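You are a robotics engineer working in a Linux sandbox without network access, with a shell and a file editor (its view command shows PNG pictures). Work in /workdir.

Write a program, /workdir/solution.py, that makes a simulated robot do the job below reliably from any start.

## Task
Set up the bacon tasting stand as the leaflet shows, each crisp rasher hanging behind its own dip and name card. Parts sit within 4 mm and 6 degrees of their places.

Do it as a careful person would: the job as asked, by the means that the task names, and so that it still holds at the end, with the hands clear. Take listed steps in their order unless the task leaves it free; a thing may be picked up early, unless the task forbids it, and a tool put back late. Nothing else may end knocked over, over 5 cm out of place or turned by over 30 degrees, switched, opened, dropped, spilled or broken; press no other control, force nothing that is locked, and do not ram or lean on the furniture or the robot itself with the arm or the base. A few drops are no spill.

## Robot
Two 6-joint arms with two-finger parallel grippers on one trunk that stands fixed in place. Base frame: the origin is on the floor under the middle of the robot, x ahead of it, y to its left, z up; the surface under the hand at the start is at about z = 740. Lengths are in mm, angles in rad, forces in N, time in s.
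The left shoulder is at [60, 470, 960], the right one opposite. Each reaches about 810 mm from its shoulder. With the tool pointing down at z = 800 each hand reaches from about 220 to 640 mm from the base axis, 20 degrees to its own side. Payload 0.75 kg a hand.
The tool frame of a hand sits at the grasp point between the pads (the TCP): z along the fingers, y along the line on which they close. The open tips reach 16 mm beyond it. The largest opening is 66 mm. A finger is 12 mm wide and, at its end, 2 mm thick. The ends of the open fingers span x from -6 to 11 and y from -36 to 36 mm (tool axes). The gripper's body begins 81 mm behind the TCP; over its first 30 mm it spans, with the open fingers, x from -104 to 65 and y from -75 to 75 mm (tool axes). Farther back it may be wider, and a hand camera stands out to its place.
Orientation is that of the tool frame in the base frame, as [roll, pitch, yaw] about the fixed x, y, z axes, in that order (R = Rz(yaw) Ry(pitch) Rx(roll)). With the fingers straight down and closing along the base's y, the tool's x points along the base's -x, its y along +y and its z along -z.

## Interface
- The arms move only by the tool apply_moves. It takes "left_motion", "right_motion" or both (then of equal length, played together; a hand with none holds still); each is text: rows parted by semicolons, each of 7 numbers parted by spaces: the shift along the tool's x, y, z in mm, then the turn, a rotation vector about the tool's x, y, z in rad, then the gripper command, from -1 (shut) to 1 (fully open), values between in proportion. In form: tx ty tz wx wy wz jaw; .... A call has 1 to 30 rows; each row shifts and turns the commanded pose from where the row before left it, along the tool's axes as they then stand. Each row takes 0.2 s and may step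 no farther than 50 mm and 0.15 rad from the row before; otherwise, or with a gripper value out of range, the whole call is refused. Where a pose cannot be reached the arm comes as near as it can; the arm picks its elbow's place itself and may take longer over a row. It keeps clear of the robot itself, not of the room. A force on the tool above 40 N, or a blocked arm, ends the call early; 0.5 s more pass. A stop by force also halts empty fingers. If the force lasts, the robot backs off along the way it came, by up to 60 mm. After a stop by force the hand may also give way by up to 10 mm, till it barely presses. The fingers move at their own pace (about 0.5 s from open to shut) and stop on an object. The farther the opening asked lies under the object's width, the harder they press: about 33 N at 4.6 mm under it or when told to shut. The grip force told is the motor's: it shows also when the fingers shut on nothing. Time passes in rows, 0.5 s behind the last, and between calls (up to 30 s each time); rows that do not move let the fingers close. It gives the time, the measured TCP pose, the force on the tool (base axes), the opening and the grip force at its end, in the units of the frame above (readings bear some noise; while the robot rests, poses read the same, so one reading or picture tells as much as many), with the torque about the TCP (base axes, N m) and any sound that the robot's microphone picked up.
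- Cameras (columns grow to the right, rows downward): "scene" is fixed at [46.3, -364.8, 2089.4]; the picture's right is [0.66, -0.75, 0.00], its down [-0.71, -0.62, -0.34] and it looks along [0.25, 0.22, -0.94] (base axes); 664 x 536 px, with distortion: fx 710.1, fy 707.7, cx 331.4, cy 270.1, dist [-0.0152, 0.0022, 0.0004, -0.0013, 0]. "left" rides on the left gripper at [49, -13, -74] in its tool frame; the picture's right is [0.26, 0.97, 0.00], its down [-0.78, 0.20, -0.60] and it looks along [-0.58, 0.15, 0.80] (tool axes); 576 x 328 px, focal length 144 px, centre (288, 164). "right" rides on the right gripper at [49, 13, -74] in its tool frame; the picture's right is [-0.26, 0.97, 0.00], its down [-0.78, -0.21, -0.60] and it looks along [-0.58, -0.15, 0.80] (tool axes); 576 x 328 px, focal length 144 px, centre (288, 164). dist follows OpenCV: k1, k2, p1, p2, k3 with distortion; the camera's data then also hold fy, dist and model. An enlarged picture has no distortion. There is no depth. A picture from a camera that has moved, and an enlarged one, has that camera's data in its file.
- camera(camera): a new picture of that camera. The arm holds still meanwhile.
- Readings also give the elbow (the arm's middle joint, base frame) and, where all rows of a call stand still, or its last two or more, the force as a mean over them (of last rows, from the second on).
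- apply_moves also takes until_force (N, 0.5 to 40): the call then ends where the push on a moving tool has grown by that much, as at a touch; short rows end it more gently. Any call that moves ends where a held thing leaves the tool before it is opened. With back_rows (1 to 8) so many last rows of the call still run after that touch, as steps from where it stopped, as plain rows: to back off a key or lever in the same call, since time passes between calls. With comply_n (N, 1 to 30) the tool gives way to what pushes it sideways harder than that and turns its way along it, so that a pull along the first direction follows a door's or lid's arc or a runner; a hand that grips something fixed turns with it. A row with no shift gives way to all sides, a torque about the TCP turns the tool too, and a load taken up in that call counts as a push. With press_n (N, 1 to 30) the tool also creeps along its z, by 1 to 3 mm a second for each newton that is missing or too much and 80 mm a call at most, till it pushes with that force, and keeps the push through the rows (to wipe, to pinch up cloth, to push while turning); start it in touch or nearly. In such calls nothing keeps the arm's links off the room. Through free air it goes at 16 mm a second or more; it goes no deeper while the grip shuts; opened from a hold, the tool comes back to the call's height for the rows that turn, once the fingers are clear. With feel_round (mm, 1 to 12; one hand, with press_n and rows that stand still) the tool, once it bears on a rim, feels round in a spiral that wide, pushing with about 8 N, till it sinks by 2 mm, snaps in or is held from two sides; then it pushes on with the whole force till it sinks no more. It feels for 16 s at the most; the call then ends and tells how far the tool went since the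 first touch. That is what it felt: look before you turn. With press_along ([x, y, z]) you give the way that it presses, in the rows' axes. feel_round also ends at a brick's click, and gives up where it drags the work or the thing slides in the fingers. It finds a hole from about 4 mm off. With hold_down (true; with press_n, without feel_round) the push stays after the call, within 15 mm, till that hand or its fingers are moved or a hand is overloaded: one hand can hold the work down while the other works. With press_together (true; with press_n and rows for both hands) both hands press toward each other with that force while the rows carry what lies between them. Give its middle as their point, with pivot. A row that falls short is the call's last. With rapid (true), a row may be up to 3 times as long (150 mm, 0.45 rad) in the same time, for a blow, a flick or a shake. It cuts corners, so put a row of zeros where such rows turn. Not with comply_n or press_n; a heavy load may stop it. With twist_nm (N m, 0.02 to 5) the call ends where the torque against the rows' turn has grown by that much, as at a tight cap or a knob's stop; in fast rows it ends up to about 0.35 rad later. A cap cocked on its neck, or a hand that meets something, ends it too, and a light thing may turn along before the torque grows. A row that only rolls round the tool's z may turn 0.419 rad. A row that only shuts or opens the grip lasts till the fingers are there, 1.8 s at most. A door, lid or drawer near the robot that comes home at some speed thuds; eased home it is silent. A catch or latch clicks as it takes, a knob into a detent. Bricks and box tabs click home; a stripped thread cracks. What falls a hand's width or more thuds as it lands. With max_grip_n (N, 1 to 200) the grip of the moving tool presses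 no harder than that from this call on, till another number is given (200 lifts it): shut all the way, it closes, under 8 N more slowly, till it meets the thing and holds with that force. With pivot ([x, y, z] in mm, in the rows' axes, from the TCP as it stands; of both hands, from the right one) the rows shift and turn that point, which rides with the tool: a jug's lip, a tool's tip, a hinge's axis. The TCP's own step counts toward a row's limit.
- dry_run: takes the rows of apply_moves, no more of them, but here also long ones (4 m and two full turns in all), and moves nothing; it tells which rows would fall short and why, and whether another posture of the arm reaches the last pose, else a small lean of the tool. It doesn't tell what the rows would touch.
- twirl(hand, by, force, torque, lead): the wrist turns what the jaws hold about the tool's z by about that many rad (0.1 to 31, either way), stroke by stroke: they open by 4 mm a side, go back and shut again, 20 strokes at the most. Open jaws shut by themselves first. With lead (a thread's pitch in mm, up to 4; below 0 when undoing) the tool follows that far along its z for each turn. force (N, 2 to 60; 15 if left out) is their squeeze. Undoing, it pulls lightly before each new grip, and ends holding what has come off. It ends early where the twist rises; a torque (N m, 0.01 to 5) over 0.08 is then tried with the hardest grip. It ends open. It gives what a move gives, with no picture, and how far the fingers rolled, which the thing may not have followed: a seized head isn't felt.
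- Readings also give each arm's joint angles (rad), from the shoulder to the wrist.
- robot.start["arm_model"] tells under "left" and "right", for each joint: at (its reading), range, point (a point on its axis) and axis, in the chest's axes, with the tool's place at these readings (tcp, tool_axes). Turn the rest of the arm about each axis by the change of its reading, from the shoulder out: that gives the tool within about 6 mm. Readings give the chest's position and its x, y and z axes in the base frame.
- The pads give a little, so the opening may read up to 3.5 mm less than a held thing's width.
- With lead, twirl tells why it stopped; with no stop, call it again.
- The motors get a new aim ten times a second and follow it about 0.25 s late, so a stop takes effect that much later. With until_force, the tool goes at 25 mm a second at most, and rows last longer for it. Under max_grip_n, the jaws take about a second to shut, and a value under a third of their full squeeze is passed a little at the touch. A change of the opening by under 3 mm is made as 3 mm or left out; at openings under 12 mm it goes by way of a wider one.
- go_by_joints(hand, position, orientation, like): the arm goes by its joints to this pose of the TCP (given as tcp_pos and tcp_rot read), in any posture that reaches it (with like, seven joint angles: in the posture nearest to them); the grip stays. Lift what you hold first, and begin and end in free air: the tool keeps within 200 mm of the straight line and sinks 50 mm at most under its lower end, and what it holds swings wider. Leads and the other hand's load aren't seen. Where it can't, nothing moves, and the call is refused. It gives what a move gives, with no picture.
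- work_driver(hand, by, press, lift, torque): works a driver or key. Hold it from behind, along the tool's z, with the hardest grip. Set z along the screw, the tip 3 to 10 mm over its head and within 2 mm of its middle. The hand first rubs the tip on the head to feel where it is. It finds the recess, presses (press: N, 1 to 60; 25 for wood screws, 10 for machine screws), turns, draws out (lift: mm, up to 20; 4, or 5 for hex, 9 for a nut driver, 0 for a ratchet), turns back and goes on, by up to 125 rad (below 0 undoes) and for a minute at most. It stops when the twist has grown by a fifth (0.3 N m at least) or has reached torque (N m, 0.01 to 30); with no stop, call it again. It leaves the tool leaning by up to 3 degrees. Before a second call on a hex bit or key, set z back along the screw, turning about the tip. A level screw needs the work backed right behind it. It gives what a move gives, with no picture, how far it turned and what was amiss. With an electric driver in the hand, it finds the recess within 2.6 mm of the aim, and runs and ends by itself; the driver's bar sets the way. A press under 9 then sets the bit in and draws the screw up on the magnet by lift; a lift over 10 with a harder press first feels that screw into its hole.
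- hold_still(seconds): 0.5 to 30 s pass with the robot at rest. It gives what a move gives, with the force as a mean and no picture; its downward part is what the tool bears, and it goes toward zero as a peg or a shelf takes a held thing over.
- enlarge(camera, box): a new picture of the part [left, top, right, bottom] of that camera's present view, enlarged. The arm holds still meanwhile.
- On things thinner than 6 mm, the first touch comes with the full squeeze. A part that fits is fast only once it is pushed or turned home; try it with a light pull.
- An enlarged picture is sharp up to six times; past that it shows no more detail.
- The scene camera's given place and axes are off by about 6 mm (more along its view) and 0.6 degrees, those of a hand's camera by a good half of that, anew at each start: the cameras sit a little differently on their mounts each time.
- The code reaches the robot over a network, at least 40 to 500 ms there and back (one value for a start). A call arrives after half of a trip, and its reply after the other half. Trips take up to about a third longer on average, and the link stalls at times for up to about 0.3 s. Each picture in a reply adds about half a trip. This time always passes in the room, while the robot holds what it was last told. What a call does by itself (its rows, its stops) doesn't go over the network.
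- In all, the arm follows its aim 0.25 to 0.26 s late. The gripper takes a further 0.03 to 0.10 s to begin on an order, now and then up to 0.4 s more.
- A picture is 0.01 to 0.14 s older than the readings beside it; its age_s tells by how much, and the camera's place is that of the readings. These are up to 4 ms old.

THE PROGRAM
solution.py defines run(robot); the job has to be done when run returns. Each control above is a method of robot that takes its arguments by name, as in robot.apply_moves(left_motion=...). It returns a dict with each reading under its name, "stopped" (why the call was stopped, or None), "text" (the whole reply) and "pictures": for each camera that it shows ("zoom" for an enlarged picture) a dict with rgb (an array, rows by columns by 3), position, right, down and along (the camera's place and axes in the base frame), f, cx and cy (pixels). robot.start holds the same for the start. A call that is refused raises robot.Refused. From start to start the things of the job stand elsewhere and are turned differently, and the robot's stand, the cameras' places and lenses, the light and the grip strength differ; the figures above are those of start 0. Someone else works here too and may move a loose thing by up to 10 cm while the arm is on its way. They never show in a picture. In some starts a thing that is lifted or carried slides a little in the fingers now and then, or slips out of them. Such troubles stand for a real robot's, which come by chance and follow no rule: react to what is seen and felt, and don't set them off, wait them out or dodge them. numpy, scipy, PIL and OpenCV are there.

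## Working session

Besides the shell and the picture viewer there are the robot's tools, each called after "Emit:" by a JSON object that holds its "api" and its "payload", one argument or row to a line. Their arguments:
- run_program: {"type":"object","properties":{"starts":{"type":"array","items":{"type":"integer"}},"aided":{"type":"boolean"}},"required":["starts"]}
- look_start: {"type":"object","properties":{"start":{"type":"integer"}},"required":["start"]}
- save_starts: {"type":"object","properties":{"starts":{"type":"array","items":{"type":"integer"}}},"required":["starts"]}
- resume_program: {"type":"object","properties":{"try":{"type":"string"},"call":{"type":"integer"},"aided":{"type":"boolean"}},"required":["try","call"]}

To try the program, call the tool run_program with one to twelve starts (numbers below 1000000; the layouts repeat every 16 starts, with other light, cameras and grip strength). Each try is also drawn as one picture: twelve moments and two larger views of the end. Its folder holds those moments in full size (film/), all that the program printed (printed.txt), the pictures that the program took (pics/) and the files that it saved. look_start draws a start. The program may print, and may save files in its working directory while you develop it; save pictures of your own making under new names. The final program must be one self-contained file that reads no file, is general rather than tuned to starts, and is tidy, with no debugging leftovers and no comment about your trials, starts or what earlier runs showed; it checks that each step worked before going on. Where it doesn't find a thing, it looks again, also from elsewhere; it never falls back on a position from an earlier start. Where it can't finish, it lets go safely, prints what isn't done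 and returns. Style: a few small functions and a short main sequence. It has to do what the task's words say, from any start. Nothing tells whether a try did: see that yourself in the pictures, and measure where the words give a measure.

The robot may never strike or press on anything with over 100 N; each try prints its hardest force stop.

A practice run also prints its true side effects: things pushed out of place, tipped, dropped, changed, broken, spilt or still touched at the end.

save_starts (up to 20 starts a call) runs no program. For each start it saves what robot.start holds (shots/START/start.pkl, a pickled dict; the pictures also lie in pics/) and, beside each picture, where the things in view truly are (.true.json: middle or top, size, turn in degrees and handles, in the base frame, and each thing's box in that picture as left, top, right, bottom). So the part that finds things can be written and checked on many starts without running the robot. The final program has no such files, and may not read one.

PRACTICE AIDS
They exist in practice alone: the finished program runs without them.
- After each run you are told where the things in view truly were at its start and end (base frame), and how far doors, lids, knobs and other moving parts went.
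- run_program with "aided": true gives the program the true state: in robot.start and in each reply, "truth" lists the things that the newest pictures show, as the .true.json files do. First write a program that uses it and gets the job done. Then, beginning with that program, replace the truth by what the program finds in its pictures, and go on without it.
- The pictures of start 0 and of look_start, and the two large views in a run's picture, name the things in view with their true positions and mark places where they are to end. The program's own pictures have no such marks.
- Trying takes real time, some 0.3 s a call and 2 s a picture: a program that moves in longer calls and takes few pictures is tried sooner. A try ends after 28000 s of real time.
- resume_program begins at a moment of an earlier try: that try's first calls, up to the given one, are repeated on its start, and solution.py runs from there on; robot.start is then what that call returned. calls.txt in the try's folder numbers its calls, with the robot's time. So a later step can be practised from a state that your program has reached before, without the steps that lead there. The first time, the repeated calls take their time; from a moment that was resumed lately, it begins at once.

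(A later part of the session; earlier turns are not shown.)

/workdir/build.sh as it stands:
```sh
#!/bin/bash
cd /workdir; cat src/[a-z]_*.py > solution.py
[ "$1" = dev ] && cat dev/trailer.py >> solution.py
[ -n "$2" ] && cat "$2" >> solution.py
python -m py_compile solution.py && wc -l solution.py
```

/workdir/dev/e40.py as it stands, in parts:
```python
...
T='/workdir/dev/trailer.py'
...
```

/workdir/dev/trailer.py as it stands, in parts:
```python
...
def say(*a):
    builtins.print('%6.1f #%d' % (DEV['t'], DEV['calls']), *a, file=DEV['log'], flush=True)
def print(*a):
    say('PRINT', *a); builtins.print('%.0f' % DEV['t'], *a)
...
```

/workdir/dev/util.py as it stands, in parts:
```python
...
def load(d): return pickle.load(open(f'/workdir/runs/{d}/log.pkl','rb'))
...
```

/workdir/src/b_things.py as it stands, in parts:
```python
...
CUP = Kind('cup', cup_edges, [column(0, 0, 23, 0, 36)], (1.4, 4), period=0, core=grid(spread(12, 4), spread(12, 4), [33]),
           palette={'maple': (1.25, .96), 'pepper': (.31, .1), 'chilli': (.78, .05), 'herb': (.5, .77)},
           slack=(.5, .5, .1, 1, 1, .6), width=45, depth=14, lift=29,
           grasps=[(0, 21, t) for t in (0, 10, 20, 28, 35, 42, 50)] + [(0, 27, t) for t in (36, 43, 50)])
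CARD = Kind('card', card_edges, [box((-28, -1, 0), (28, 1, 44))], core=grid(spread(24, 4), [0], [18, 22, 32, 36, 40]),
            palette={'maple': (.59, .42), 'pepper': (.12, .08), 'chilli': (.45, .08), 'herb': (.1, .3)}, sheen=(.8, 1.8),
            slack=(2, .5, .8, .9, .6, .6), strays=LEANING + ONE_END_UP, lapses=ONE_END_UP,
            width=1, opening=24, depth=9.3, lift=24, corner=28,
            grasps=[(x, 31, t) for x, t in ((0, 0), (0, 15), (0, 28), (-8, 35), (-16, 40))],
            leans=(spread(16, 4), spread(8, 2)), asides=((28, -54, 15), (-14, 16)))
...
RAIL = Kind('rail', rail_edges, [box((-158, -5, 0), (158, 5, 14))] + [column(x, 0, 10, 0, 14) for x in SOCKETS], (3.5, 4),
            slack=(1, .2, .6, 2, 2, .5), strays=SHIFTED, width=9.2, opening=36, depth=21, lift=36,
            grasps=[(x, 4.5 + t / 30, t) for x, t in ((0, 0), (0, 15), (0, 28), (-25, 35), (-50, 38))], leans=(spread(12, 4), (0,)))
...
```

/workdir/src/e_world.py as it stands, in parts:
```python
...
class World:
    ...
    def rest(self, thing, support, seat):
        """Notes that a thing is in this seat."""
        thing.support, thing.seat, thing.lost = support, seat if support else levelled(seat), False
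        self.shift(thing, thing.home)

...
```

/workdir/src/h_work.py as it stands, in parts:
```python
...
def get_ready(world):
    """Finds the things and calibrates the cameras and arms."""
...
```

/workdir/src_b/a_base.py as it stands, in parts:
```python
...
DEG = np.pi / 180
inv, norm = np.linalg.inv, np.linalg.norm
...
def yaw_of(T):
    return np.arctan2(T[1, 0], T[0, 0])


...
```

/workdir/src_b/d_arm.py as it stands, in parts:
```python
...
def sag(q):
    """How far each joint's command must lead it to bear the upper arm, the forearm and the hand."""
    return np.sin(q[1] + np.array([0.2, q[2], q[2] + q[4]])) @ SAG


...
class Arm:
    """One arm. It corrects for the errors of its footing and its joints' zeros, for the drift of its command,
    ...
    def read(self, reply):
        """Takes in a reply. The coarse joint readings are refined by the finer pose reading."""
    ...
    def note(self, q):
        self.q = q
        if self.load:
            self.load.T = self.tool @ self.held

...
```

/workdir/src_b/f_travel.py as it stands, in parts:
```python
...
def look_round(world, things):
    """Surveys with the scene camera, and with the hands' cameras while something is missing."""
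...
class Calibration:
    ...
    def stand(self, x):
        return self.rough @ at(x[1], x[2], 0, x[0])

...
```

Emit:
{"api": "resume_program", "payload": {
  "try": "040_start117",
  "call": 421,
  "aided": true
}}

```text
start 117: the program ran to its end; ended at 1148 s after 96 calls; force stops 0; side effects: none; picture: runs/041_start117/film.png
truly, at the start (base frame, mm): walnut tasting stand middle [465.0, -71.0, 758.0], turned -86.0 degrees; brass post middle [271.0, 188.0, 829.0], turned -108.0 degrees; brass post middle [254.0, 136.0, 829.0], turned -108.0 degrees; bacon rail middle [257.0, -144.0, 747.0], turned -88.0 degrees; crisp maple rasher middle [436.0, -437.0, 815.0], turned -9.0 degrees; mustard cup middle [456.0, 317.0, 758.0], turned 114.0 degrees; maple name card middle [488.0, 200.0, 774.0], turned -85.0 degrees; crisp pepper rasher middle [313.0, -417.0, 815.0], turned -9.0 degrees; barbecue sauce cup middle [659.0, 304.0, 758.0], turned -157.0 degrees; pepper name card middle [392.0, 191.0, 774.0], turned -85.0 degrees; crisp chilli rasher middle [497.0, -447.0, 815.0], turned -9.0 degrees; ketchup cup middle [340.0, 294.0, 758.0], turned -67.0 degrees; chilli name card middle [440.0, 196.0, 774.0], turned -85.0 degrees; crisp herb rasher middle [375.0, -427.0, 815.0], turned -9.0 degrees; herb dip cup middle [581.0, 260.0, 758.0], turned 108.0 degrees; herb name card middle [344.0, 186.0, 774.0], turned -85.0 degrees
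truly, at the end (base frame, mm): walnut tasting stand middle [465.0, -71.0, 758.0], turned -86.0 degrees; brass post middle [502.0, 78.0, 850.0], turned -87.0 degrees; brass post middle [254.0, 137.0, 829.0], turned -108.0 degrees; bacon rail middle [257.0, -144.0, 747.0], turned -88.0 degrees; crisp maple rasher middle [436.0, -437.0, 815.0], turned -9.0 degrees; mustard cup middle [445.0, 47.0, 766.0], turned 99.0 degrees; maple name card middle [389.0, 43.0, 784.0], turned -86.0 degrees; crisp pepper rasher middle [313.0, -417.0, 815.0], turned -9.0 degrees; barbecue sauce cup middle [450.0, -33.0, 766.0], turned 177.0 degrees; pepper name card middle [394.0, -36.0, 784.0], turned -86.0 degrees; crisp chilli rasher middle [497.0, -447.0, 815.0], turned -9.0 degrees; ketchup cup middle [455.0, -111.0, 766.0], turned -113.0 degrees; chilli name card middle [400.0, -116.0, 784.0], turned -86.0 degrees; crisp herb rasher middle [375.0, -427.0, 815.0], turned -9.0 degrees; herb dip cup middle [462.0, -191.0, 766.0], turned 43.0 degrees; herb name card middle [406.0, -196.0, 784.0], turned -86.0 degrees
1133 the right camera does not find the stand
1148 not done: the first post, the second post, the rail, the maple rasher, the pepper rasher, the chilli rasher, the herb rasher
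```

```bash
cd /workdir && cut -c1-250 runs/041_start117/dev.txt | head -80; ls runs/041_start117
```

```text
   0.0 #4 SURVEY v001_survey lost [] 
      the stand est-true [ 5.7 16.3  0. ] yaw 0.4 tilt 0 
      the maple cup est-true [ 4.6 17.   0. ] yaw 0.0 tilt 0 
      the pepper cup est-true [ 5.7 17.2  0. ] yaw 0.0 tilt 0 
      the chilli cup est-true [ 6.8 15.5  0. ] yaw 0.0 tilt 0 
      the herb cup est-true [ 6.  15.7  0. ] yaw 0.0 tilt 0 
      the rail est-true [ 5.2 15.8  0. ] yaw 0.5 tilt 0
   0.0 #8   cal the stand 0.94 [ 0.   0.2 -3.9] [-0.3  0.5 -0. ] cam [ 118.6    1.6 1843.5] f [1289] 
   0.0 #9   cal the gripper 0.95 [  56.7  762.1 1085.2] [ 126.4 -125.6    0.4] cam [  66.9  714.8 1155. ] f [315] 
 990.8 #12   cal the gripper 0.93 [267.6 155.  996.2] [ 58.9 129.1 -14. ] cam [ 204.5  207.4 1018.1] f [295] 
 990.8 #15   cal the stand 0.46 [-2.2  0.3 -9.1] [ 2.9 -0.5 -2.1] cam [ 204.8  206.7 1017.5] f [401, 640] 
 997.8 #19   cal the stand 0.39 [ 12.2 -26.2  -6.3] [-0.4  1.4 -2. ] cam [424.1 301.4 909.2] f [443, 861] 
1004.3 #23   cal the stand 0.77 [  5.  -10.   -1.1] [ 0.2  1.6 -0.8] cam [395.5  69.4 964.5] f [247, 493] 
1013.8 #28   cal the stand 0.69 [ 5.4 11.6  1.5] [1.5 0.3 0.2] cam [ 80.9 110.9 943.6] f [509, 481] 
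1019.1 #32   cal the stand 0.69 [ 3.9  6.3 -1. ] [ 0.9 -0.3 -0.1] cam [ 186.8  -96.1 1003.2] f [562, 517] 
1028.6 #37   cal the stand 0.72 [-2.1 -3.5  1.8] [-0.2  0.1 -0. ] cam [324.6 328.2 991. ] f [507, 740] 
1035.4 #41   cal the stand 0.59 [-0.8 -0.8 -2.2] [ 0.  -0.2 -0.2] cam [301.4   1.2 909.7] f [280, 366] 
1041.6 #45   cal the stand 0.72 [-2.3 -0.3 -1.3] [-0.5  0.2 -0.3] cam [467.7 273.8 947.7] f [302, 592] 
1041.6 #46   cal the gripper 0.69 [  47.7 -786.2 1066. ] [121.4 131.3  -1.8] cam [  65.6 -730.5 1138.7] f [316] 
1066.3 #51   cal the gripper 0.87 [ 402.1 -265.6  992.9] [-127.3   96.5  -18.7] cam [ 376.1 -320.4 1055.8] f [316] 
1066.3 #54   cal the stand 0.45 [-10.   -7.1  23.5] [-0.2  0.9  2.3] cam [ 375.6 -318.1 1057.1] f [615, 408] 
1076.5 #57   cal the gripper 0.61 [ 324.2 -258.3  885.6] [ 16.4 140.    9.4] cam [ 237.4 -240.1  922.4] f [304] 
1076.5 #60   cal the stand 0.40 [-11.6 -23.5  -2.1] [2.9 4.9 5.1] cam [ 237.  -240.1  922.4] f [445, 334] 
1084.0 #62   cal the gripper 0.91 [279.2  19.3 878.3] [  24.9 -171.1   17.8] cam [239.2  33.9 954.5] f [306] 
1084.0 #65   cal the stand 0.47 [ 2.5  5.2 -3.9] [6.2 1.  0.4] cam [239.1  34.  954.7] f [424, 473] 
1093.6 #70   cal the stand 0.49 [ -6.5   7.7 -15.9] [ 4.1 -0.7 -1.9] cam [ 573.7 -380.9  919.7] f [537, 296] 
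1104.2 #75   cal the stand 0.58 [-7.1 -4.5 15.5] [ 6.2 -0.2  0.8] cam [ 259.3 -173.6  948.2] f [227, 283] 
1115.7 #80   cal the stand 0.50 [ 8.8 -8.1  2.7] [ 0.2 -2.7 -0.3] cam [ 354.6 -279.1  903.5] f [600, 282] 
1122.2 #84   cal the stand 0.55 [ 0.7 -2.5  5.8] [0.1 0.4 1.9] cam [429.4 -85.9 957.1] f [262, 165] 
1132.7 #89   cal the stand 0.69 [-2.6 -7.5  1.6] [2.9 2.5 4.9] cam [409.1 -32.7 900.6] f [144, 237] 
1132.7 #89 CALIBRATED (array([ 0.6,  0.2, -0.2, -1.2, -1.1, -0.4]), array([0.1, 0.2, 0.2]), array([ 2.9, -2.4,  4.1]), array([-0.2, -0.1,  0. ,  0.2,  1.1, -0.9])) (array([-0.3, -0.1, -0. , -0.1,  0.1, -0. ]), array([-0. ,  0. ,  0.2]), array([0.7, 3
1132.7 #89 PRINT the right camera does not find the stand
1148.3 #92 PRINT not done: the first post, the second post, the rail, the maple rasher, the pepper rasher, the chilli rasher, the herb rasher
1148.3 #92 END cpu 63
calls.txt
dev.txt
film
film.png
log.pkl
pics
printed.txt
solution.py
v001_survey.jpg
v001_survey.pkl
```

```bash
cd /workdir && cat runs/040_start117/pics/000_left.json; echo; cat runs/040_start117/pics/406_zoom.json; echo; ls runs/040_start117/pics | grep png | head -30; head -20 runs/040_start117/calls.txt; ls shots | head -50; cat dev/lib.py | head -50
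```

```text
{"position": [384.1, 264.8, 1095.3], "right": [-0.2548, 0.9669, 0.0137], "down": [0.7877, 0.1993, 0.5829], "along": [0.5608, 0.1592, -0.8124], "f": 144.4, "cx": 288.0, "cy": 164.0, "age_s": 0.038}
{"position": [386.7, 89.9, 908.2], "right": [0.9526, 0.304, 0.0133], "down": [0.2404, -0.7786, 0.5797], "along": [0.1865, -0.549, -0.8148], "f": 313.7, "cx": 299.9, "cy": 232.4, "age_s": 0.044}
000_left.png
000_right.png
000_scene.png
007_zoom.png
009_zoom.png
010_zoom.png
011_zoom.png
012_zoom.png
014_zoom.png
015_zoom.png
016_zoom.png
017_zoom.png
021_zoom.png
022_left.png
023_zoom.png
024_zoom.png
027_left.png
028_zoom.png
029_zoom.png
032_left.png
033_zoom.png
034_zoom.png
038_left.png
039_zoom.png
040_zoom.png
043_left.png
044_zoom.png
045_zoom.png
049_left.png
050_zoom.png
1 6.7 s apply_moves
2 8.9 s apply_moves
3 15.5 s apply_moves
4 20.5 s apply_moves
5 20.6 s enlarge
6 20.7 s enlarge
7 20.8 s enlarge
8 20.9 s enlarge
9 51.0 s enlarge
10 51.2 s enlarge
11 51.3 s enlarge
12 51.4 s enlarge
13 51.6 s enlarge
14 59.6 s apply_moves
15 62.6 s apply_moves
16 62.6 s enlarge
17 62.9 s camera
18 63.7 s enlarge
19 63.8 s enlarge
20 69.7 s apply_moves
0
1
10
11
12
13
14
15
16
17
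2
26
29
3
32
33
4
42
45
5
6
7
8
9
# the program's parts, for offline work
import glob,time
from util import *
exec(''.join(open(f).read() for f in sorted(glob.glob('/workdir/src/[a-z]_*.py'))))
def overlay(view,thing,T,im=None,reach=2):
    im=gam(np.clip(view.rgb,0,255)) if im is None else im
    E=view.edges(thing,T)
    if len(E):
        u,_=view.normals(E,T);m,n,f=view.match(E,T,reach)
        for a,b,c in zip(u,m,f):cv2.circle(im,tuple((a*16).astype(int)),14,(0,255,0) if c and norm(a-b)<1.2 else (255,0,255),-1,cv2.LINE_AA,4)
    return im
def crop(view,thing,T,size=(400,300),reach=2,label=''):
    E=np.vstack(thing.kind.edges(carry(inv(T),view.T[:3,3])));u=view.pixels(carry(T,E[:,:3]));u=np.clip(u,0,view.rgb.shape[1::-1])
    c=(u.min(0)+u.max(0))/2;s=min(np.array(size)/(np.ptp(u,axis=0)*1.2+20));A=np.array([[s,0,size[0]/2-s*c[0]],[0,s,size[1]/2-s*c[1]]])
    im=cv2.warpAffine(gam(np.clip(view.rgb,0,255)),A,size,flags=cv2.INTER_CUBIC);E=view.edges(thing,T)
    if len(E):
        u,_=view.normals(E,T);m,n,f=view.match(E,T,reach)
        for a,b,k in zip(u,m,f):cv2.circle(im,tuple(((a*s+A[:,2])*16).astype(int)),16,(0,255,0) if k and norm(a-b)<1.2 else (255,0,255),-1,cv2.LINE_AA,4)
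    cv2.putText(im,label,(4,16),0,.5,(255,255,0),1,cv2.LINE_AA);return im
KINDS={k.name:k for k in (STAND,LEAFLET,RACK,HOLDER,BLOCK,CUP,CARD,POST,RAIL,RASHER)}
def saved(run,n):
    f=glob.glob(f'/workdir/runs/{run}/v{n:03d}_*.pkl')[0];d=pickle.load(open(f,'rb'));things=[]
    for name,label,T,known,sup in d['things']:
        t=Thing(KINDS[name],label);t.T,t.lost=T,not known;things.append(t)
    for t,x in zip(things,d['things']):t.support=None if x[4] is None else things[x[4]]
    B=TRUNK+[b for t in things if t.known for b in t.bodies()]
    views=[View(dict(v,rgb=cv2.imdecode(v['rgb'],1)),v['T'],fingers(*v['hands']) if v['hands'] else [],B) for v in d['views']]
    return views,things,d['truth']
def show(views,things,name='a',k=1.5):
    ims=[]
    for v in views:
        im=cv2.resize(gam(np.clip(v.rgb,0,255)),None,fx=k,fy=k,interpolation=cv2.INTER_CUBIC)
        for thing in things:
            E=v.edges(thing,thing.T)
            if len(E):
                u,_=v.normals(E,thing.T);m,n,f=v.match(E,thing.T,2)
                for a,b,c in zip(u,m,f):cv2.circle(im,tuple((((a+.5)*k-.5)*16).astype(int)),16,(0,255,0) if c and norm(a-b)<1.2 else (255,0,255),-1,cv2.LINE_AA,4)
        ims.append(im)
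    if name:sheet(ims,2,name)
    return ims
```

Emit:
{"api": "save_starts", "payload": {
  "starts": [117]
}}

```text
shots/117: start.pkl, pics/000_scene.true.json, pics/000_right.true.json, pics/000_left.true.json
```

```bash
cd /workdir/dev && cat > t_replay.py <<'EOF'
from lib import *
import json,sys
run_,start=sys.argv[1],sys.argv[2]
files=[f for f in sorted(glob.glob(f'/workdir/runs/{run_}/pics/*.png')) if not f.split('/')[-1].startswith('000')]
class Fake:
    def __init__(s):
        s.start=pickle.load(open(f'/workdir/shots/{start}/start.pkl','rb'));s.i=0
    def pic(s,key):
        f=files[s.i];s.i+=1;assert key in f,(key,f)
        d=json.load(open(f[:-3]+'json'));d={k:(np.array(v) if isinstance(v,list) else v) for k,v in d.items()};d['rgb']=cv2.imread(f)[:,:,::-1]
        return dict(pictures={key:d})
    def camera(s,camera):return s.pic(camera)
    def enlarge(s,camera,box):return s.pic('zoom')
def send(s,rows,**k):s.note(s.command-sag(s.command))
Arm.send=send
w=World(Fake());get_ready(w)
print(w.stand.T[:3,3],yaw_of(w.stand.T)/DEG,[(a.zeros/DEG).round(2) for a in w.arms],[str(t) for t in w.things if not t.known])
d=dict(scene=w.scene_pose.tolist(),stand=w.stand.T.tolist(),arms=[[x.tolist() for x in (a.zeros,a.mount,a.footing,a.given_mount)] for a in w.arms],
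       things=[(t.T.tolist(),t.seat.tolist(),w.things.index(t.support) if t.support else None) for t in w.things])
open(f'/workdir/dev/cal_{start}.txt','w').write('CAL = '+repr(d)+'\n')
EOF
time PYTHONPATH=. python t_replay.py 040_start117 117
```

```text
Traceback (most recent call last):
  File "/workdir/dev/t_replay.py", line 1, in <module>
    from lib import *
  File "/workdir/dev/lib.py", line 3, in <module>
    from util import *
  File "/workdir/dev/util.py", line 1, in <module>
    import pickle,cv2,numpy as np
ModuleNotFoundError: No module named 'cv2'

real	0m0.066s
user	0m0.052s
sys	0m0.013s
```

```bash
cd /workdir/dev && echo $PYTHONPATH; time python t_replay.py 040_start117 117
```

```text
[461.29 -74.79 740.  ] -86.60346006924337 [array([-0.32,  0.26, -0.19, -1.31, -1.1 , -0.29]), array([-1.28, -0.15, -0.3 ,  1.53,  3.74,  1.05])] []
real	1m0.052s
user	1m3.552s
sys	0m0.947s
```

```bash
cd /workdir && python - <<'EOF'
cal=open('dev/cal_117.txt').read()
open('dev/shim117.py','w').write('\n\n'+cal+'''
class Resumed:
    def __init__(s, robot):
        s.r = robot; s.Refused = robot.Refused
        pics = {cam: robot.camera(camera=cam)['pictures'][cam] for cam in ('scene', 'left', 'right')}
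        s.start = dict(robot.hold_still(seconds=0.5), pictures=pics)
    def __getattr__(s, n): return getattr(s.r, n)
def get_ready(w):
    w.scene_pose = np.array(CAL['scene'])
    for a, x in zip(w.arms, CAL['arms']): a.zeros, a.mount, a.footing, a.given_mount = map(np.array, x)
    for t, (T, seat, sup) in zip(w.things, CAL['things']):
        t.T, t.seat, t.support, t.lost = np.array(T), np.array(seat), None if sup is None else w.things[sup], False
    for p in w.steps[0] + w.steps[1]: w.rest(p, w.stand, p.goal)
    block = w.fixtures[3]
    stays = min(w.posts, key=lambda p: norm(p.T[:2, 3] - [254, 136]))
    gone = [p for p in w.posts if p is not stays][0]
    if stays is not w.posts[0]:
        w.rest(w.posts[0], block, stays.seat)
    w.posts[1].support, w.posts[1].lost = None, True
    look_round(w, w.things)
    say([(str(p), p.known, str(p.support), p.T[:3, 3], p.goal[:3, 3]) for p in w.posts])
_do_step = do_step
def do_step(world, step):
    if step[0].kind in (CUP, CARD): return
    _do_step(world, step)
    if step[0].kind is RAIL: raise Exception('enough')
_run2 = run
def run(robot): _run2(Resumed(robot))
''')
EOF
./build.sh dev dev/shim117.py
```

```text
1734 solution.py
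```

Emit:
{"api": "resume_program", "payload": {
  "try": "040_start117",
  "call": 421,
  "aided": true
}}

```text
start 117: the program ran to its end; ended at 1197 s after 126 calls; force stops 0; side effects: none; picture: runs/043_start117/film.png
truly, at the start (base frame, mm): walnut tasting stand middle [465.0, -71.0, 758.0], turned -86.0 degrees; brass post middle [271.0, 188.0, 829.0], turned -108.0 degrees; brass post middle [254.0, 136.0, 829.0], turned -108.0 degrees; bacon rail middle [257.0, -144.0, 747.0], turned -88.0 degrees; crisp maple rasher middle [436.0, -437.0, 815.0], turned -9.0 degrees; mustard cup middle [456.0, 317.0, 758.0], turned 114.0 degrees; maple name card middle [488.0, 200.0, 774.0], turned -85.0 degrees; crisp pepper rasher middle [313.0, -417.0, 815.0], turned -9.0 degrees; barbecue sauce cup middle [659.0, 304.0, 758.0], turned -157.0 degrees; pepper name card middle [392.0, 191.0, 774.0], turned -85.0 degrees; crisp chilli rasher middle [497.0, -447.0, 815.0], turned -9.0 degrees; ketchup cup middle [340.0, 294.0, 758.0], turned -67.0 degrees; chilli name card middle [440.0, 196.0, 774.0], turned -85.0 degrees; crisp herb rasher middle [375.0, -427.0, 815.0], turned -9.0 degrees; herb dip cup middle [581.0, 260.0, 758.0], turned 108.0 degrees; herb name card middle [344.0, 186.0, 774.0], turned -85.0 degrees
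truly, at the end (base frame, mm): walnut tasting stand middle [465.0, -71.0, 758.0], turned -86.0 degrees; brass post middle [527.0, -235.0, 833.0], turned -155.0 degrees; brass post middle [503.0, 100.0, 833.0], turned -88.0 degrees; bacon rail middle [516.0, -67.0, 905.0], turned -86.0 degrees; crisp maple rasher middle [436.0, -437.0, 815.0], turned -9.0 degrees; mustard cup middle [445.0, 47.0, 766.0], turned 99.0 degrees; maple name card middle [389.0, 43.0, 784.0], turned -86.0 degrees; crisp pepper rasher middle [313.0, -417.0, 815.0], turned -9.0 degrees; barbecue sauce cup middle [450.0, -33.0, 766.0], turned 177.0 degrees; pepper name card middle [394.0, -36.0, 784.0], turned -86.0 degrees; crisp chilli rasher middle [497.0, -447.0, 815.0], turned -9.0 degrees; ketchup cup middle [455.0, -111.0, 766.0], turned -113.0 degrees; chilli name card middle [400.0, -116.0, 784.0], turned -86.0 degrees; crisp herb rasher middle [375.0, -427.0, 815.0], turned -9.0 degrees; herb dip cup middle [462.0, -191.0, 766.0], turned 43.0 degrees; herb name card middle [406.0, -196.0, 784.0], turned -86.0 degrees
1197 Exception('enough')
```

```bash
cd /workdir && grep -v "  fit \|  move z" runs/043_start117/dev.txt | cut -c1-260 | head -90
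```

```text
   0.0 #0 LOOK ROUND ['the stand', 'the leaflet'] [ 0.  0. -0.  0.  0.  0.]
   0.0 #4 SURVEY v001_survey lost [] 
      the stand est-true [-3.8 -3.8  0. ] yaw -0.6 tilt 0 
      the maple cup est-true [-2.9 -2.7  0. ] yaw 0.0 tilt 0 
      the pepper cup est-true [-3.1 -2.6  0. ] yaw 0.0 tilt 0 
      the chilli cup est-true [-3.4 -4.5  0. ] yaw 0.0 tilt 0 
      the herb cup est-true [-5.6 -4.3  0. ] yaw 0.0 tilt 0 
      the rail est-true [-5.5 -0.9  0. ] yaw -0.5 tilt 0
   0.0 #4 [('the first post', True, 'the post block', array([253. , 135.8, 744. ]), array([-168.,   50.,    8.])), ('the second post', True, 'the stand', array([501.1,  95.9, 748. ]), array([168.,  50.,   8.]))]
 967.9 #9   inspect the second post v002_inspect_second_post est-true [-2.5 -5.8  0.2] yaw 0.0 tilt 16 off [-336.1    0.    18.7] lean 15.4
 972.6 #12   inspect the second post v003_inspect_second_post est-true [-2.9 -5.3  0. ] yaw 0.0 tilt 16 off [-336.2   -0.2   18.8] lean 15.1
 972.6 #12 TAKE the second post right corner 0 tilt 25 lean 0 slope 0.3 cost 1.8 at [500.4  95.3 767.5] on the stand cpu 6
 982.8 #16 PUT the second post right corner 0 tilt 25 lean 0 slope 0.0 cost 0.6 at [ 520.6 -240.1  747.1] on the stand
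 988.3 #19   hold gap 13.0 est-true [-6.4 -5.8 -0.3] yaw 0.0 tilt 4 turn [-0.1 -0.2 -0. ] lean 0.6
 988.3 #19   aim est-true [-2.8 -5.1 -0. ] yaw -0.7 tilt 0 v004_aim_second_post
1003.4 #27   insert False 0 (array([ 4.4,  1.1, 26.3]), 'gap', 13.0)
1007.9 #31   hold gap 13.0 est-true [-3.5 -5.2 -0.2] yaw 0.0 tilt 2 turn [-0.4 -1.9 -0.1] lean 2.1
1007.9 #31   aim est-true [-2.5 -4.9  0.3] yaw -0.7 tilt 0 v005_aim_second_post
1021.2 #37   insert True 1.5 (array([ 1.1, -0.8, -0.3]), 'gap', 13.0)
1028.9 #43   inspect the second post v006_inspect_second_post est-true [-5.  -6.1  0.7] yaw 0.0 tilt 0 off [-0.2  0.  -0.2] lean 0.2
1050.6 #49   inspect the first post v007_inspect_first_post est-true [-0.6 -2.5 -0.1] yaw 0.0 tilt 0 off [ -54.9 -246.2   -3.5] lean 0.2
1050.6 #49 TAKE the first post left corner 0 tilt 10 lean 0 slope 0.0 cost 0.0 at [253.5 134.8 743.6] on the post block cpu 10
1062.7 #54 PUT the first post left corner 0 tilt 10 lean 0 slope 0.0 cost 0.0 at [502.5  94.  747.3] on the stand
1068.6 #57   hold gap 13.0 est-true [-0.6 -5.2 -0.6] yaw 0.0 tilt 0 turn [ 0.2 -0.3  0. ] lean 0.3
1068.6 #57   aim est-true [-3.5 -4.1 -0.5] yaw -0.6 tilt 0 v008_aim_first_post
1085.4 #65   insert True 0 (array([ 2.3, -1.5, -0.3]), 'gap', 13.0)
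1093.2 #71   inspect the first post v009_inspect_first_post est-true [-1.3 -4.5  0.1] yaw 0.0 tilt 0 off [-0.1  0.2 -0.1] lean 0.2
1106.0 #75 REVIEW v010_review amiss [] stand [-0.  0.  0.] 
      the first post off [-0.3 -0.1 -0.1] lean 0.1 true [ 0.2  0.1 -0.5]/0 
      the second post off [-0.2  0.2 -0. ] lean 0.2 true [ 0.   0.1 -0.5]/0
1119.6 #79   inspect the rail v011_inspect_rail est-true [-5.2 -1.1  1. ] yaw -0.5 tilt 0 off [  57.8 -263.3 -157. ] lean 0.3
1119.6 #79 TAKE the rail right corner 0 tilt 0 lean 8 slope 0.1 cost 4.0 at [ 251.5 -144.9  740. ] on None cpu 14
1127.7 #83 PUT the rail right corner 0 tilt 0 lean 0 slope 0.0 cost 0.7 at [ 310. -100.  740.] on None
1130.9 #86   aim None v012_aim_rail
1142.7 #92   insert True 0 (array([0.7, 0.8, 0.5]), 'gap', 9.4)
1149.4 #98   inspect the rail v013_inspect_rail est-true [-4.4 -2.3  0.4] yaw -0.7 tilt 0 off [  16.4 -202.9 -157.6] lean 0.3
1155.7 #101   inspect the rail v014_inspect_rail est-true [-3.9 -1.   0.2] yaw -0.7 tilt 0 off [  15.2 -202.3 -157.8] lean 0.2
1155.7 #101 TAKE the rail right corner 0 tilt 38 lean 0 slope 0.0 cost 3.1 at [ 310. -100.  740.] on None cpu 15
1163.7 #105 PUT the rail right corner 0 tilt 38 lean 0 slope 0.0 cost 1.8 at [511.2 -71.8 898. ] on the stand
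1169.1 #108   aim est-true [-3.6 -5.   0.1] yaw -0.6 tilt 0 v015_aim_rail
1177.5 #112   insert True 0 (array([1.7, 1.7, 0.4]), 'gap', 9.4)
1184.3 #118   inspect the rail v016_inspect_rail est-true [-3.9 -4.5 -0.2] yaw -0.6 tilt 0 off [-1.1  1.4 -0.1] lean 1.2
1197.0 #122 REVIEW v017_review amiss [] stand [0. 0. 0.] 
      the rail off [0. 0. 0.] lean 1.7 true [-0.3  1.2  0. ]/0
1197.0 #122 PRINT Exception('enough')
1197.0 #122 END cpu 18
```

View /workdir/runs/043_start117/film.png

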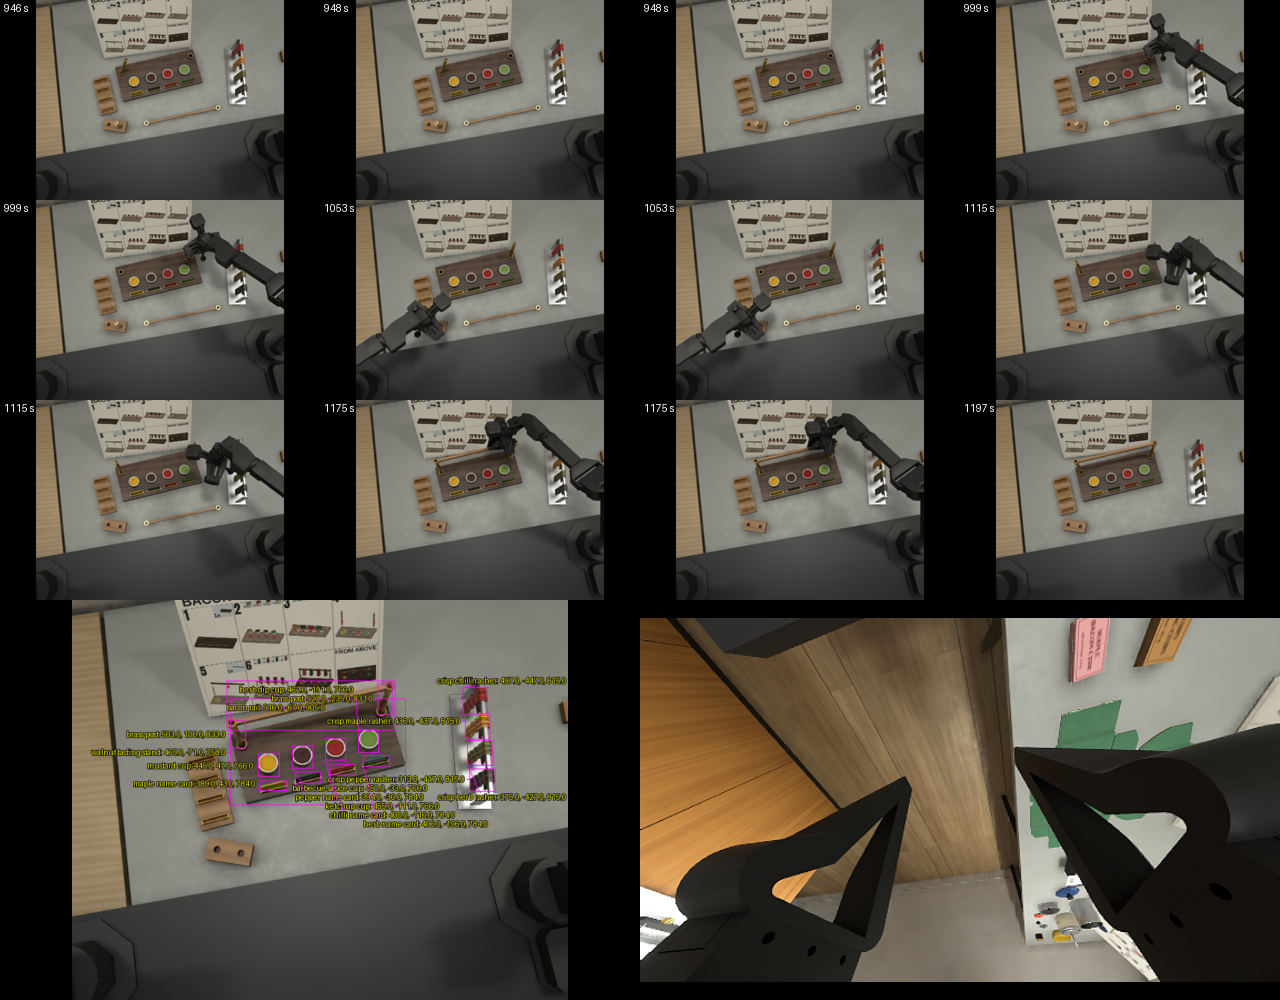

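```bash
cd /workdir && ./build.sh && awk 'length > 140 {print FILENAME": "FNR": "length}' solution.py; grep -n "open(\|pickle\|truth\|DEV\|TODO" solution.py; python -m pyflakes solution.py 2>&1 | head; cp solution.py final_c.py; rm -rf src_c; cp -r src src_c
```

```text
1565 solution.py
python3.13: No module named pyflakes
```

Emit:
{"api": "run_program", "payload": {
  "starts": [122,123,124,125,133]
}}

```text
start 122: the program ran to its end; ended at 1757 s after 722 calls; force stops 0; side effects: none; picture: runs/044_start122/film.png
truly, at the start (base frame, mm): walnut tasting stand middle [488.0, -69.0, 758.0], turned -88.0 degrees; brass post middle [362.0, 243.0, 829.0], turned -83.0 degrees; brass post middle [368.0, 189.0, 829.0], turned -83.0 degrees; bacon rail middle [336.0, -130.0, 747.0], turned -88.0 degrees; crisp maple rasher middle [611.0, -419.0, 815.0], turned -8.0 degrees; mustard cup middle [452.0, 319.0, 758.0], turned -40.0 degrees; maple name card middle [599.0, 178.0, 774.0], turned -92.0 degrees; crisp pepper rasher middle [488.0, -401.0, 815.0], turned -8.0 degrees; barbecue sauce cup middle [656.0, -136.0, 758.0], turned -6.0 degrees; pepper name card middle [503.0, 182.0, 774.0], turned -92.0 degrees; crisp chilli rasher middle [672.0, -428.0, 815.0], turned -8.0 degrees; ketchup cup middle [561.0, 288.0, 758.0], turned 43.0 degrees; chilli name card middle [551.0, 180.0, 774.0], turned -92.0 degrees; crisp herb rasher middle [549.0, -410.0, 815.0], turned -8.0 degrees; herb dip cup middle [663.0, 250.0, 758.0], turned -15.0 degrees; herb name card middle [455.0, 184.0, 774.0], turned -92.0 degrees
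truly, at the end (base frame, mm): walnut tasting stand middle [488.0, -68.0, 758.0], turned -88.0 degrees; brass post middle [544.0, -235.0, 833.0], turned -140.0 degrees; brass post middle [531.0, 101.0, 833.0], turned -77.0 degrees; bacon rail middle [538.0, -66.0, 905.0], turned -88.0 degrees; crisp maple rasher middle [534.0, 55.0, 871.0], turned 91.0 degrees; mustard cup middle [472.0, 50.0, 766.0], turned -58.0 degrees; maple name card middle [416.0, 49.0, 784.0], turned -88.0 degrees; crisp pepper rasher middle [537.0, -38.0, 871.0], turned 92.0 degrees; barbecue sauce cup middle [475.0, -28.0, 766.0], turned -14.0 degrees; pepper name card middle [419.0, -32.0, 784.0], turned -88.0 degrees; crisp chilli rasher middle [538.0, -107.0, 871.0], turned 91.0 degrees; ketchup cup middle [477.0, -109.0, 766.0], turned 15.0 degrees; chilli name card middle [422.0, -112.0, 784.0], turned -88.0 degrees; crisp herb rasher middle [542.0, -184.0, 871.0], turned 91.0 degrees; herb dip cup middle [480.0, -189.0, 766.0], turned -13.0 degrees; herb name card middle [425.0, -192.0, 784.0], turned -88.0 degrees
the chilli cup is not where it was
the pepper rasher is not where it was
not done: the pepper rasher

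start 123: the program ran to its end; ended at 1760 s after 660 calls; force stops 0; side effects: none; picture: runs/044_start123/film.png
truly, at the start (base frame, mm): walnut tasting stand middle [399.0, -165.0, 758.0], turned -94.0 degrees; brass post middle [216.0, 134.0, 829.0], turned -91.0 degrees; brass post middle [214.0, 80.0, 829.0], turned -91.0 degrees; bacon rail middle [536.0, -164.0, 747.0], turned -90.0 degrees; crisp maple rasher middle [434.0, -486.0, 815.0], turned 27.0 degrees; mustard cup middle [648.0, 195.0, 758.0], turned 26.0 degrees; maple name card middle [437.0, 117.0, 774.0], turned -85.0 degrees; crisp pepper rasher middle [324.0, -542.0, 815.0], turned 27.0 degrees; barbecue sauce cup middle [488.0, 204.0, 758.0], turned -96.0 degrees; pepper name card middle [342.0, 110.0, 774.0], turned -85.0 degrees; crisp chilli rasher middle [489.0, -457.0, 815.0], turned 27.0 degrees; ketchup cup middle [250.0, 214.0, 758.0], turned 115.0 degrees; chilli name card middle [389.0, 114.0, 774.0], turned -85.0 degrees; crisp herb rasher middle [379.0, -514.0, 815.0], turned 27.0 degrees; herb dip cup middle [338.0, 248.0, 758.0], turned 57.0 degrees; herb name card middle [294.0, 106.0, 774.0], turned -85.0 degrees
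truly, at the end (base frame, mm): walnut tasting stand middle [399.0, -165.0, 758.0], turned -94.0 degrees; brass post middle [437.0, -336.0, 833.0], turned -49.0 degrees; brass post middle [570.0, -111.0, 756.0], turned 104.0 degrees; bacon rail middle [536.0, -164.0, 747.0], turned -90.0 degrees; crisp maple rasher middle [434.0, -486.0, 815.0], turned 27.0 degrees; mustard cup middle [396.0, -45.0, 766.0], turned 12.0 degrees; maple name card middle [339.0, -41.0, 784.0], turned -94.0 degrees; crisp pepper rasher middle [324.0, -542.0, 815.0], turned 27.0 degrees; barbecue sauce cup middle [391.0, -125.0, 766.0], turned -160.0 degrees; pepper name card middle [334.0, -120.0, 784.0], turned -94.0 degrees; crisp chilli rasher middle [489.0, -457.0, 815.0], turned 27.0 degrees; ketchup cup middle [384.0, -205.0, 766.0], turned 132.0 degrees; chilli name card middle [328.0, -200.0, 784.0], turned -94.0 degrees; crisp herb rasher middle [379.0, -514.0, 815.0], turned 27.0 degrees; herb dip cup middle [380.0, -284.0, 766.0], turned -132.0 degrees; herb name card middle [323.0, -279.0, 784.0], turned -94.0 degrees
the herb cup is not where it was
the first post is not where it was
the first post is not where it was
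the first post is not where it was
the first post is not where it was
the first post is not where it was
the first post is not where it was
the first post is not where it was
gave up on the first post
not done: the rail, the maple rasher, the pepper rasher, the chilli rasher, the herb rasher

start 124: the program ran to its end; ended at 1317 s after 555 calls; force stops 0; side effects: none; picture: runs/044_start124/film.png
truly, at the start (base frame, mm): walnut tasting stand middle [441.0, -215.0, 758.0], turned -93.0 degrees; brass post middle [258.0, -10.0, 829.0], turned -108.0 degrees; brass post middle [241.0, -61.0, 829.0], turned -108.0 degrees; bacon rail middle [272.0, -321.0, 747.0], turned 75.0 degrees; crisp maple rasher middle [385.0, -578.0, 815.0], turned -7.0 degrees; mustard cup middle [588.0, 71.0, 758.0], turned 111.0 degrees; maple name card middle [505.0, 38.0, 774.0], turned -89.0 degrees; crisp pepper rasher middle [262.0, -563.0, 815.0], turned -7.0 degrees; barbecue sauce cup middle [404.0, 206.0, 758.0], turned 50.0 degrees; pepper name card middle [409.0, 36.0, 774.0], turned -89.0 degrees; crisp chilli rasher middle [447.0, -586.0, 815.0], turned -7.0 degrees; ketchup cup middle [239.0, 157.0, 758.0], turned 84.0 degrees; chilli name card middle [457.0, 37.0, 774.0], turned -89.0 degrees; crisp herb rasher middle [324.0, -571.0, 815.0], turned -7.0 degrees; herb dip cup middle [346.0, 120.0, 758.0], turned 104.0 degrees; herb name card middle [361.0, 35.0, 774.0], turned -89.0 degrees
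truly, at the end (base frame, mm): walnut tasting stand middle [441.0, -215.0, 758.0], turned -93.0 degrees; brass post middle [482.0, -386.0, 833.0], turned -46.0 degrees; brass post middle [501.0, -50.0, 833.0], turned -151.0 degrees; bacon rail middle [491.0, -218.0, 905.0], turned 87.0 degrees; crisp maple rasher middle [484.0, -340.0, 871.0], turned 85.0 degrees; mustard cup middle [436.0, -96.0, 766.0], turned 128.0 degrees; maple name card middle [380.0, -90.0, 784.0], turned -93.0 degrees; crisp pepper rasher middle [488.0, -259.0, 871.0], turned 86.0 degrees; barbecue sauce cup middle [433.0, -174.0, 766.0], turned -4.0 degrees; pepper name card middle [376.0, -170.0, 784.0], turned -94.0 degrees; crisp chilli rasher middle [492.0, -179.0, 871.0], turned 86.0 degrees; ketchup cup middle [427.0, -254.0, 766.0], turned 151.0 degrees; chilli name card middle [372.0, -250.0, 784.0], turned -94.0 degrees; crisp herb rasher middle [497.0, -98.0, 871.0], turned 86.0 degrees; herb dip cup middle [422.0, -334.0, 766.0], turned 0.0 degrees; herb name card middle [367.0, -332.0, 784.0], turned -94.0 degrees
the stand is set up

start 125: the program ran to its end; ended at 1617 s after 632 calls; force stops 0; side effects: none; picture: runs/044_start125/film.png
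truly, at the start (base frame, mm): walnut tasting stand middle [446.0, -115.0, 758.0], turned -88.0 degrees; brass post middle [314.0, 175.0, 829.0], turned -77.0 degrees; brass post middle [326.0, 123.0, 829.0], turned -77.0 degrees; bacon rail middle [320.0, -185.0, 747.0], turned -90.0 degrees; crisp maple rasher middle [569.0, -494.0, 815.0], turned -24.0 degrees; mustard cup middle [566.0, 302.0, 758.0], turned 168.0 degrees; maple name card middle [553.0, 197.0, 774.0], turned -87.0 degrees; crisp pepper rasher middle [456.0, -444.0, 815.0], turned -24.0 degrees; barbecue sauce cup middle [694.0, 273.0, 758.0], turned -160.0 degrees; pepper name card middle [457.0, 193.0, 774.0], turned -87.0 degrees; crisp chilli rasher middle [626.0, -519.0, 815.0], turned -24.0 degrees; ketchup cup middle [452.0, 318.0, 758.0], turned 80.0 degrees; chilli name card middle [505.0, 195.0, 774.0], turned -87.0 degrees; crisp herb rasher middle [513.0, -469.0, 815.0], turned -24.0 degrees; herb dip cup middle [689.0, 137.0, 758.0], turned -36.0 degrees; herb name card middle [409.0, 191.0, 774.0], turned -87.0 degrees
truly, at the end (base frame, mm): walnut tasting stand middle [446.0, -115.0, 758.0], turned -88.0 degrees; brass post middle [502.0, -281.0, 833.0], turned -136.0 degrees; brass post middle [490.0, 55.0, 833.0], turned -67.0 degrees; bacon rail middle [496.0, -113.0, 905.0], turned -88.0 degrees; crisp maple rasher middle [493.0, 8.0, 871.0], turned 92.0 degrees; mustard cup middle [431.0, 4.0, 766.0], turned 150.0 degrees; maple name card middle [374.0, 2.0, 784.0], turned -88.0 degrees; crisp pepper rasher middle [495.0, -74.0, 871.0], turned 92.0 degrees; barbecue sauce cup middle [433.0, -76.0, 766.0], turned 172.0 degrees; pepper name card middle [376.0, -76.0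, 784.0], turned -88.0 degrees; crisp chilli rasher middle [498.0, -153.0, 871.0], turned 91.0 degrees; ketchup cup middle [437.0, -156.0, 766.0], turned 132.0 degrees; chilli name card middle [379.0, -158.0, 784.0], turned -88.0 degrees; crisp herb rasher middle [500.0, -234.0, 871.0], turned 90.0 degrees; herb dip cup middle [439.0, -235.0, 766.0], turned -43.0 degrees; herb name card middle [383.0, -238.0, 784.0], turned -88.0 degrees
the stand is set up

start 133: the program ran to its end; ended at 1750 s after 658 calls; force stops 0; side effects: none; picture: runs/044_start133/film.png
truly, at the start (base frame, mm): walnut tasting stand middle [465.0, -71.0, 758.0], turned -86.0 degrees; brass post middle [271.0, 188.0, 829.0], turned -108.0 degrees; brass post middle [254.0, 136.0, 829.0], turned -108.0 degrees; bacon rail middle [257.0, -144.0, 747.0], turned -88.0 degrees; crisp maple rasher middle [436.0, -437.0, 815.0], turned -9.0 degrees; mustard cup middle [456.0, 317.0, 758.0], turned 114.0 degrees; maple name card middle [488.0, 200.0, 774.0], turned -85.0 degrees; crisp pepper rasher middle [313.0, -417.0, 815.0], turned -9.0 degrees; barbecue sauce cup middle [659.0, 304.0, 758.0], turned -157.0 degrees; pepper name card middle [392.0, 191.0, 774.0], turned -85.0 degrees; crisp chilli rasher middle [497.0, -447.0, 815.0], turned -9.0 degrees; ketchup cup middle [340.0, 294.0, 758.0], turned -67.0 degrees; chilli name card middle [440.0, 196.0, 774.0], turned -85.0 degrees; crisp herb rasher middle [375.0, -427.0, 815.0], turned -9.0 degrees; herb dip cup middle [581.0, 260.0, 758.0], turned 108.0 degrees; herb name card middle [344.0, 186.0, 774.0], turned -85.0 degrees
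truly, at the end (base frame, mm): walnut tasting stand middle [465.0, -71.0, 758.0], turned -86.0 degrees; brass post middle [527.0, -235.0, 833.0], turned -78.0 degrees; brass post middle [503.0, 100.0, 833.0], turned -88.0 degrees; bacon rail middle [515.0, -68.0, 905.0], turned -86.0 degrees; crisp maple rasher middle [506.0, 51.0, 871.0], turned 94.0 degrees; mustard cup middle [445.0, 47.0, 766.0], turned 98.0 degrees; maple name card middle [389.0, 44.0, 784.0], turned -86.0 degrees; crisp pepper rasher middle [513.0, -30.0, 871.0], turned 93.0 degrees; barbecue sauce cup middle [449.0, -32.0, 766.0], turned -173.0 degrees; pepper name card middle [394.0, -35.0, 784.0], turned -86.0 degrees; crisp chilli rasher middle [518.0, -107.0, 871.0], turned 93.0 degrees; ketchup cup middle [456.0, -113.0, 766.0], turned -33.0 degrees; chilli name card middle [400.0, -116.0, 784.0], turned -86.0 degrees; crisp herb rasher middle [524.0, -198.0, 871.0], turned 93.0 degrees; herb dip cup middle [462.0, -191.0, 766.0], turned 42.0 degrees; herb name card middle [406.0, -196.0, 784.0], turned -86.0 degrees
the fingers did not close on the maple cup
the stand is set up
```

```bash
cd /workdir; ls runs/044_start123/pics | grep png | tail -110 | tr '\n' ' '; echo; ls runs/044_start122/pics | grep png | tail -90 | tr '\n' ' '; cat runs/044_start123/printed.txt | head -3
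```

```text
356_zoom.png 358_right.png 359_zoom.png 365_right.png 366_zoom.png 380_right.png 381_zoom.png 383_right.png 384_zoom.png 390_right.png 391_zoom.png 403_right.png 404_zoom.png 410_left.png 411_zoom.png 418_left.png 419_zoom.png 431_left.png 432_zoom.png 439_right.png 440_zoom.png 450_right.png 451_zoom.png 455_zoom.png 456_zoom.png 460_left.png 461_zoom.png 469_left.png 470_zoom.png 483_left.png 484_zoom.png 490_right.png 491_zoom.png 497_right.png 498_zoom.png 512_right.png 513_zoom.png 516_right.png 517_zoom.png 526_right.png 527_zoom.png 538_right.png 539_zoom.png 548_right.png 549_zoom.png 558_right.png 559_zoom.png 574_right.png 575_zoom.png 577_right.png 578_zoom.png 581_zoom.png 582_zoom.png 586_right.png 587_zoom.png 591_zoom.png 592_zoom.png 593_zoom.png 594_zoom.png 596_left.png 601_right.png 602_zoom.png 604_right.png 605_zoom.png 609_zoom.png 610_zoom.png 611_zoom.png 612_zoom.png 616_right.png 617_zoom.png 620_zoom.png 621_zoom.png 622_zoom.png 623_zoom.png 627_right.png 628_zoom.png 633_zoom.png 634_zoom.png 635_zoom.png 636_zoom.png 640_right.png 641_zoom.png 644_zoom.png 645_zoom.png 646_zoom.png 647_zoom.png 649_left.png 652_right.png 656_left.png 662_right.png 667_left.png 672_right.png 674_right.png 675_zoom.png 679_zoom.png 680_zoom.png 681_zoom.png 682_zoom.png 684_left.png 688_right.png 692_left.png 697_right.png 702_left.png 707_right.png 709_right.png 710_zoom.png 715_zoom.png 716_zoom.png 717_zoom.png 718_zoom.png 
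465_left.png 466_zoom.png 469_zoom.png 470_zoom.png 473_left.png 474_zoom.png 480_left.png 481_zoom.png 498_left.png 499_zoom.png 506_right.png 507_zoom.png 515_right.png 516_zoom.png 530_right.png 531_zoom.png 537_left.png 538_zoom.png 544_left.png 545_zoom.png 558_left.png 559_zoom.png 563_zoom.png 564_zoom.png 567_right.png 568_zoom.png 575_right.png 576_zoom.png 590_right.png 591_zoom.png 595_zoom.png 596_zoom.png 599_left.png 600_zoom.png 603_zoom.png 604_zoom.png 607_left.png 608_zoom.png 611_zoom.png 612_zoom.png 616_right.png 617_zoom.png 626_right.png 627_zoom.png 638_right.png 639_zoom.png 646_left.png 647_zoom.png 654_left.png 655_zoom.png 663_left.png 664_zoom.png 669_right.png 670_zoom.png 678_right.png 679_zoom.png 687_right.png 688_zoom.png 690_right.png 691_zoom.png 698_right.png 699_zoom.png 712_right.png 713_zoom.png 715_right.png 716_zoom.png 725_right.png 726_zoom.png 735_right.png 736_zoom.png 739_zoom.png 740_zoom.png 744_left.png 745_zoom.png 750_right.png 751_zoom.png 754_zoom.png 755_zoom.png 758_right.png 759_zoom.png 762_zoom.png 763_zoom.png 764_zoom.png 765_zoom.png 769_right.png 770_zoom.png 773_zoom.png 774_zoom.png 777_right.png 778_zoom.png the herb cup is not where it was
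the first post is not where it was
the first post is not where it was
```

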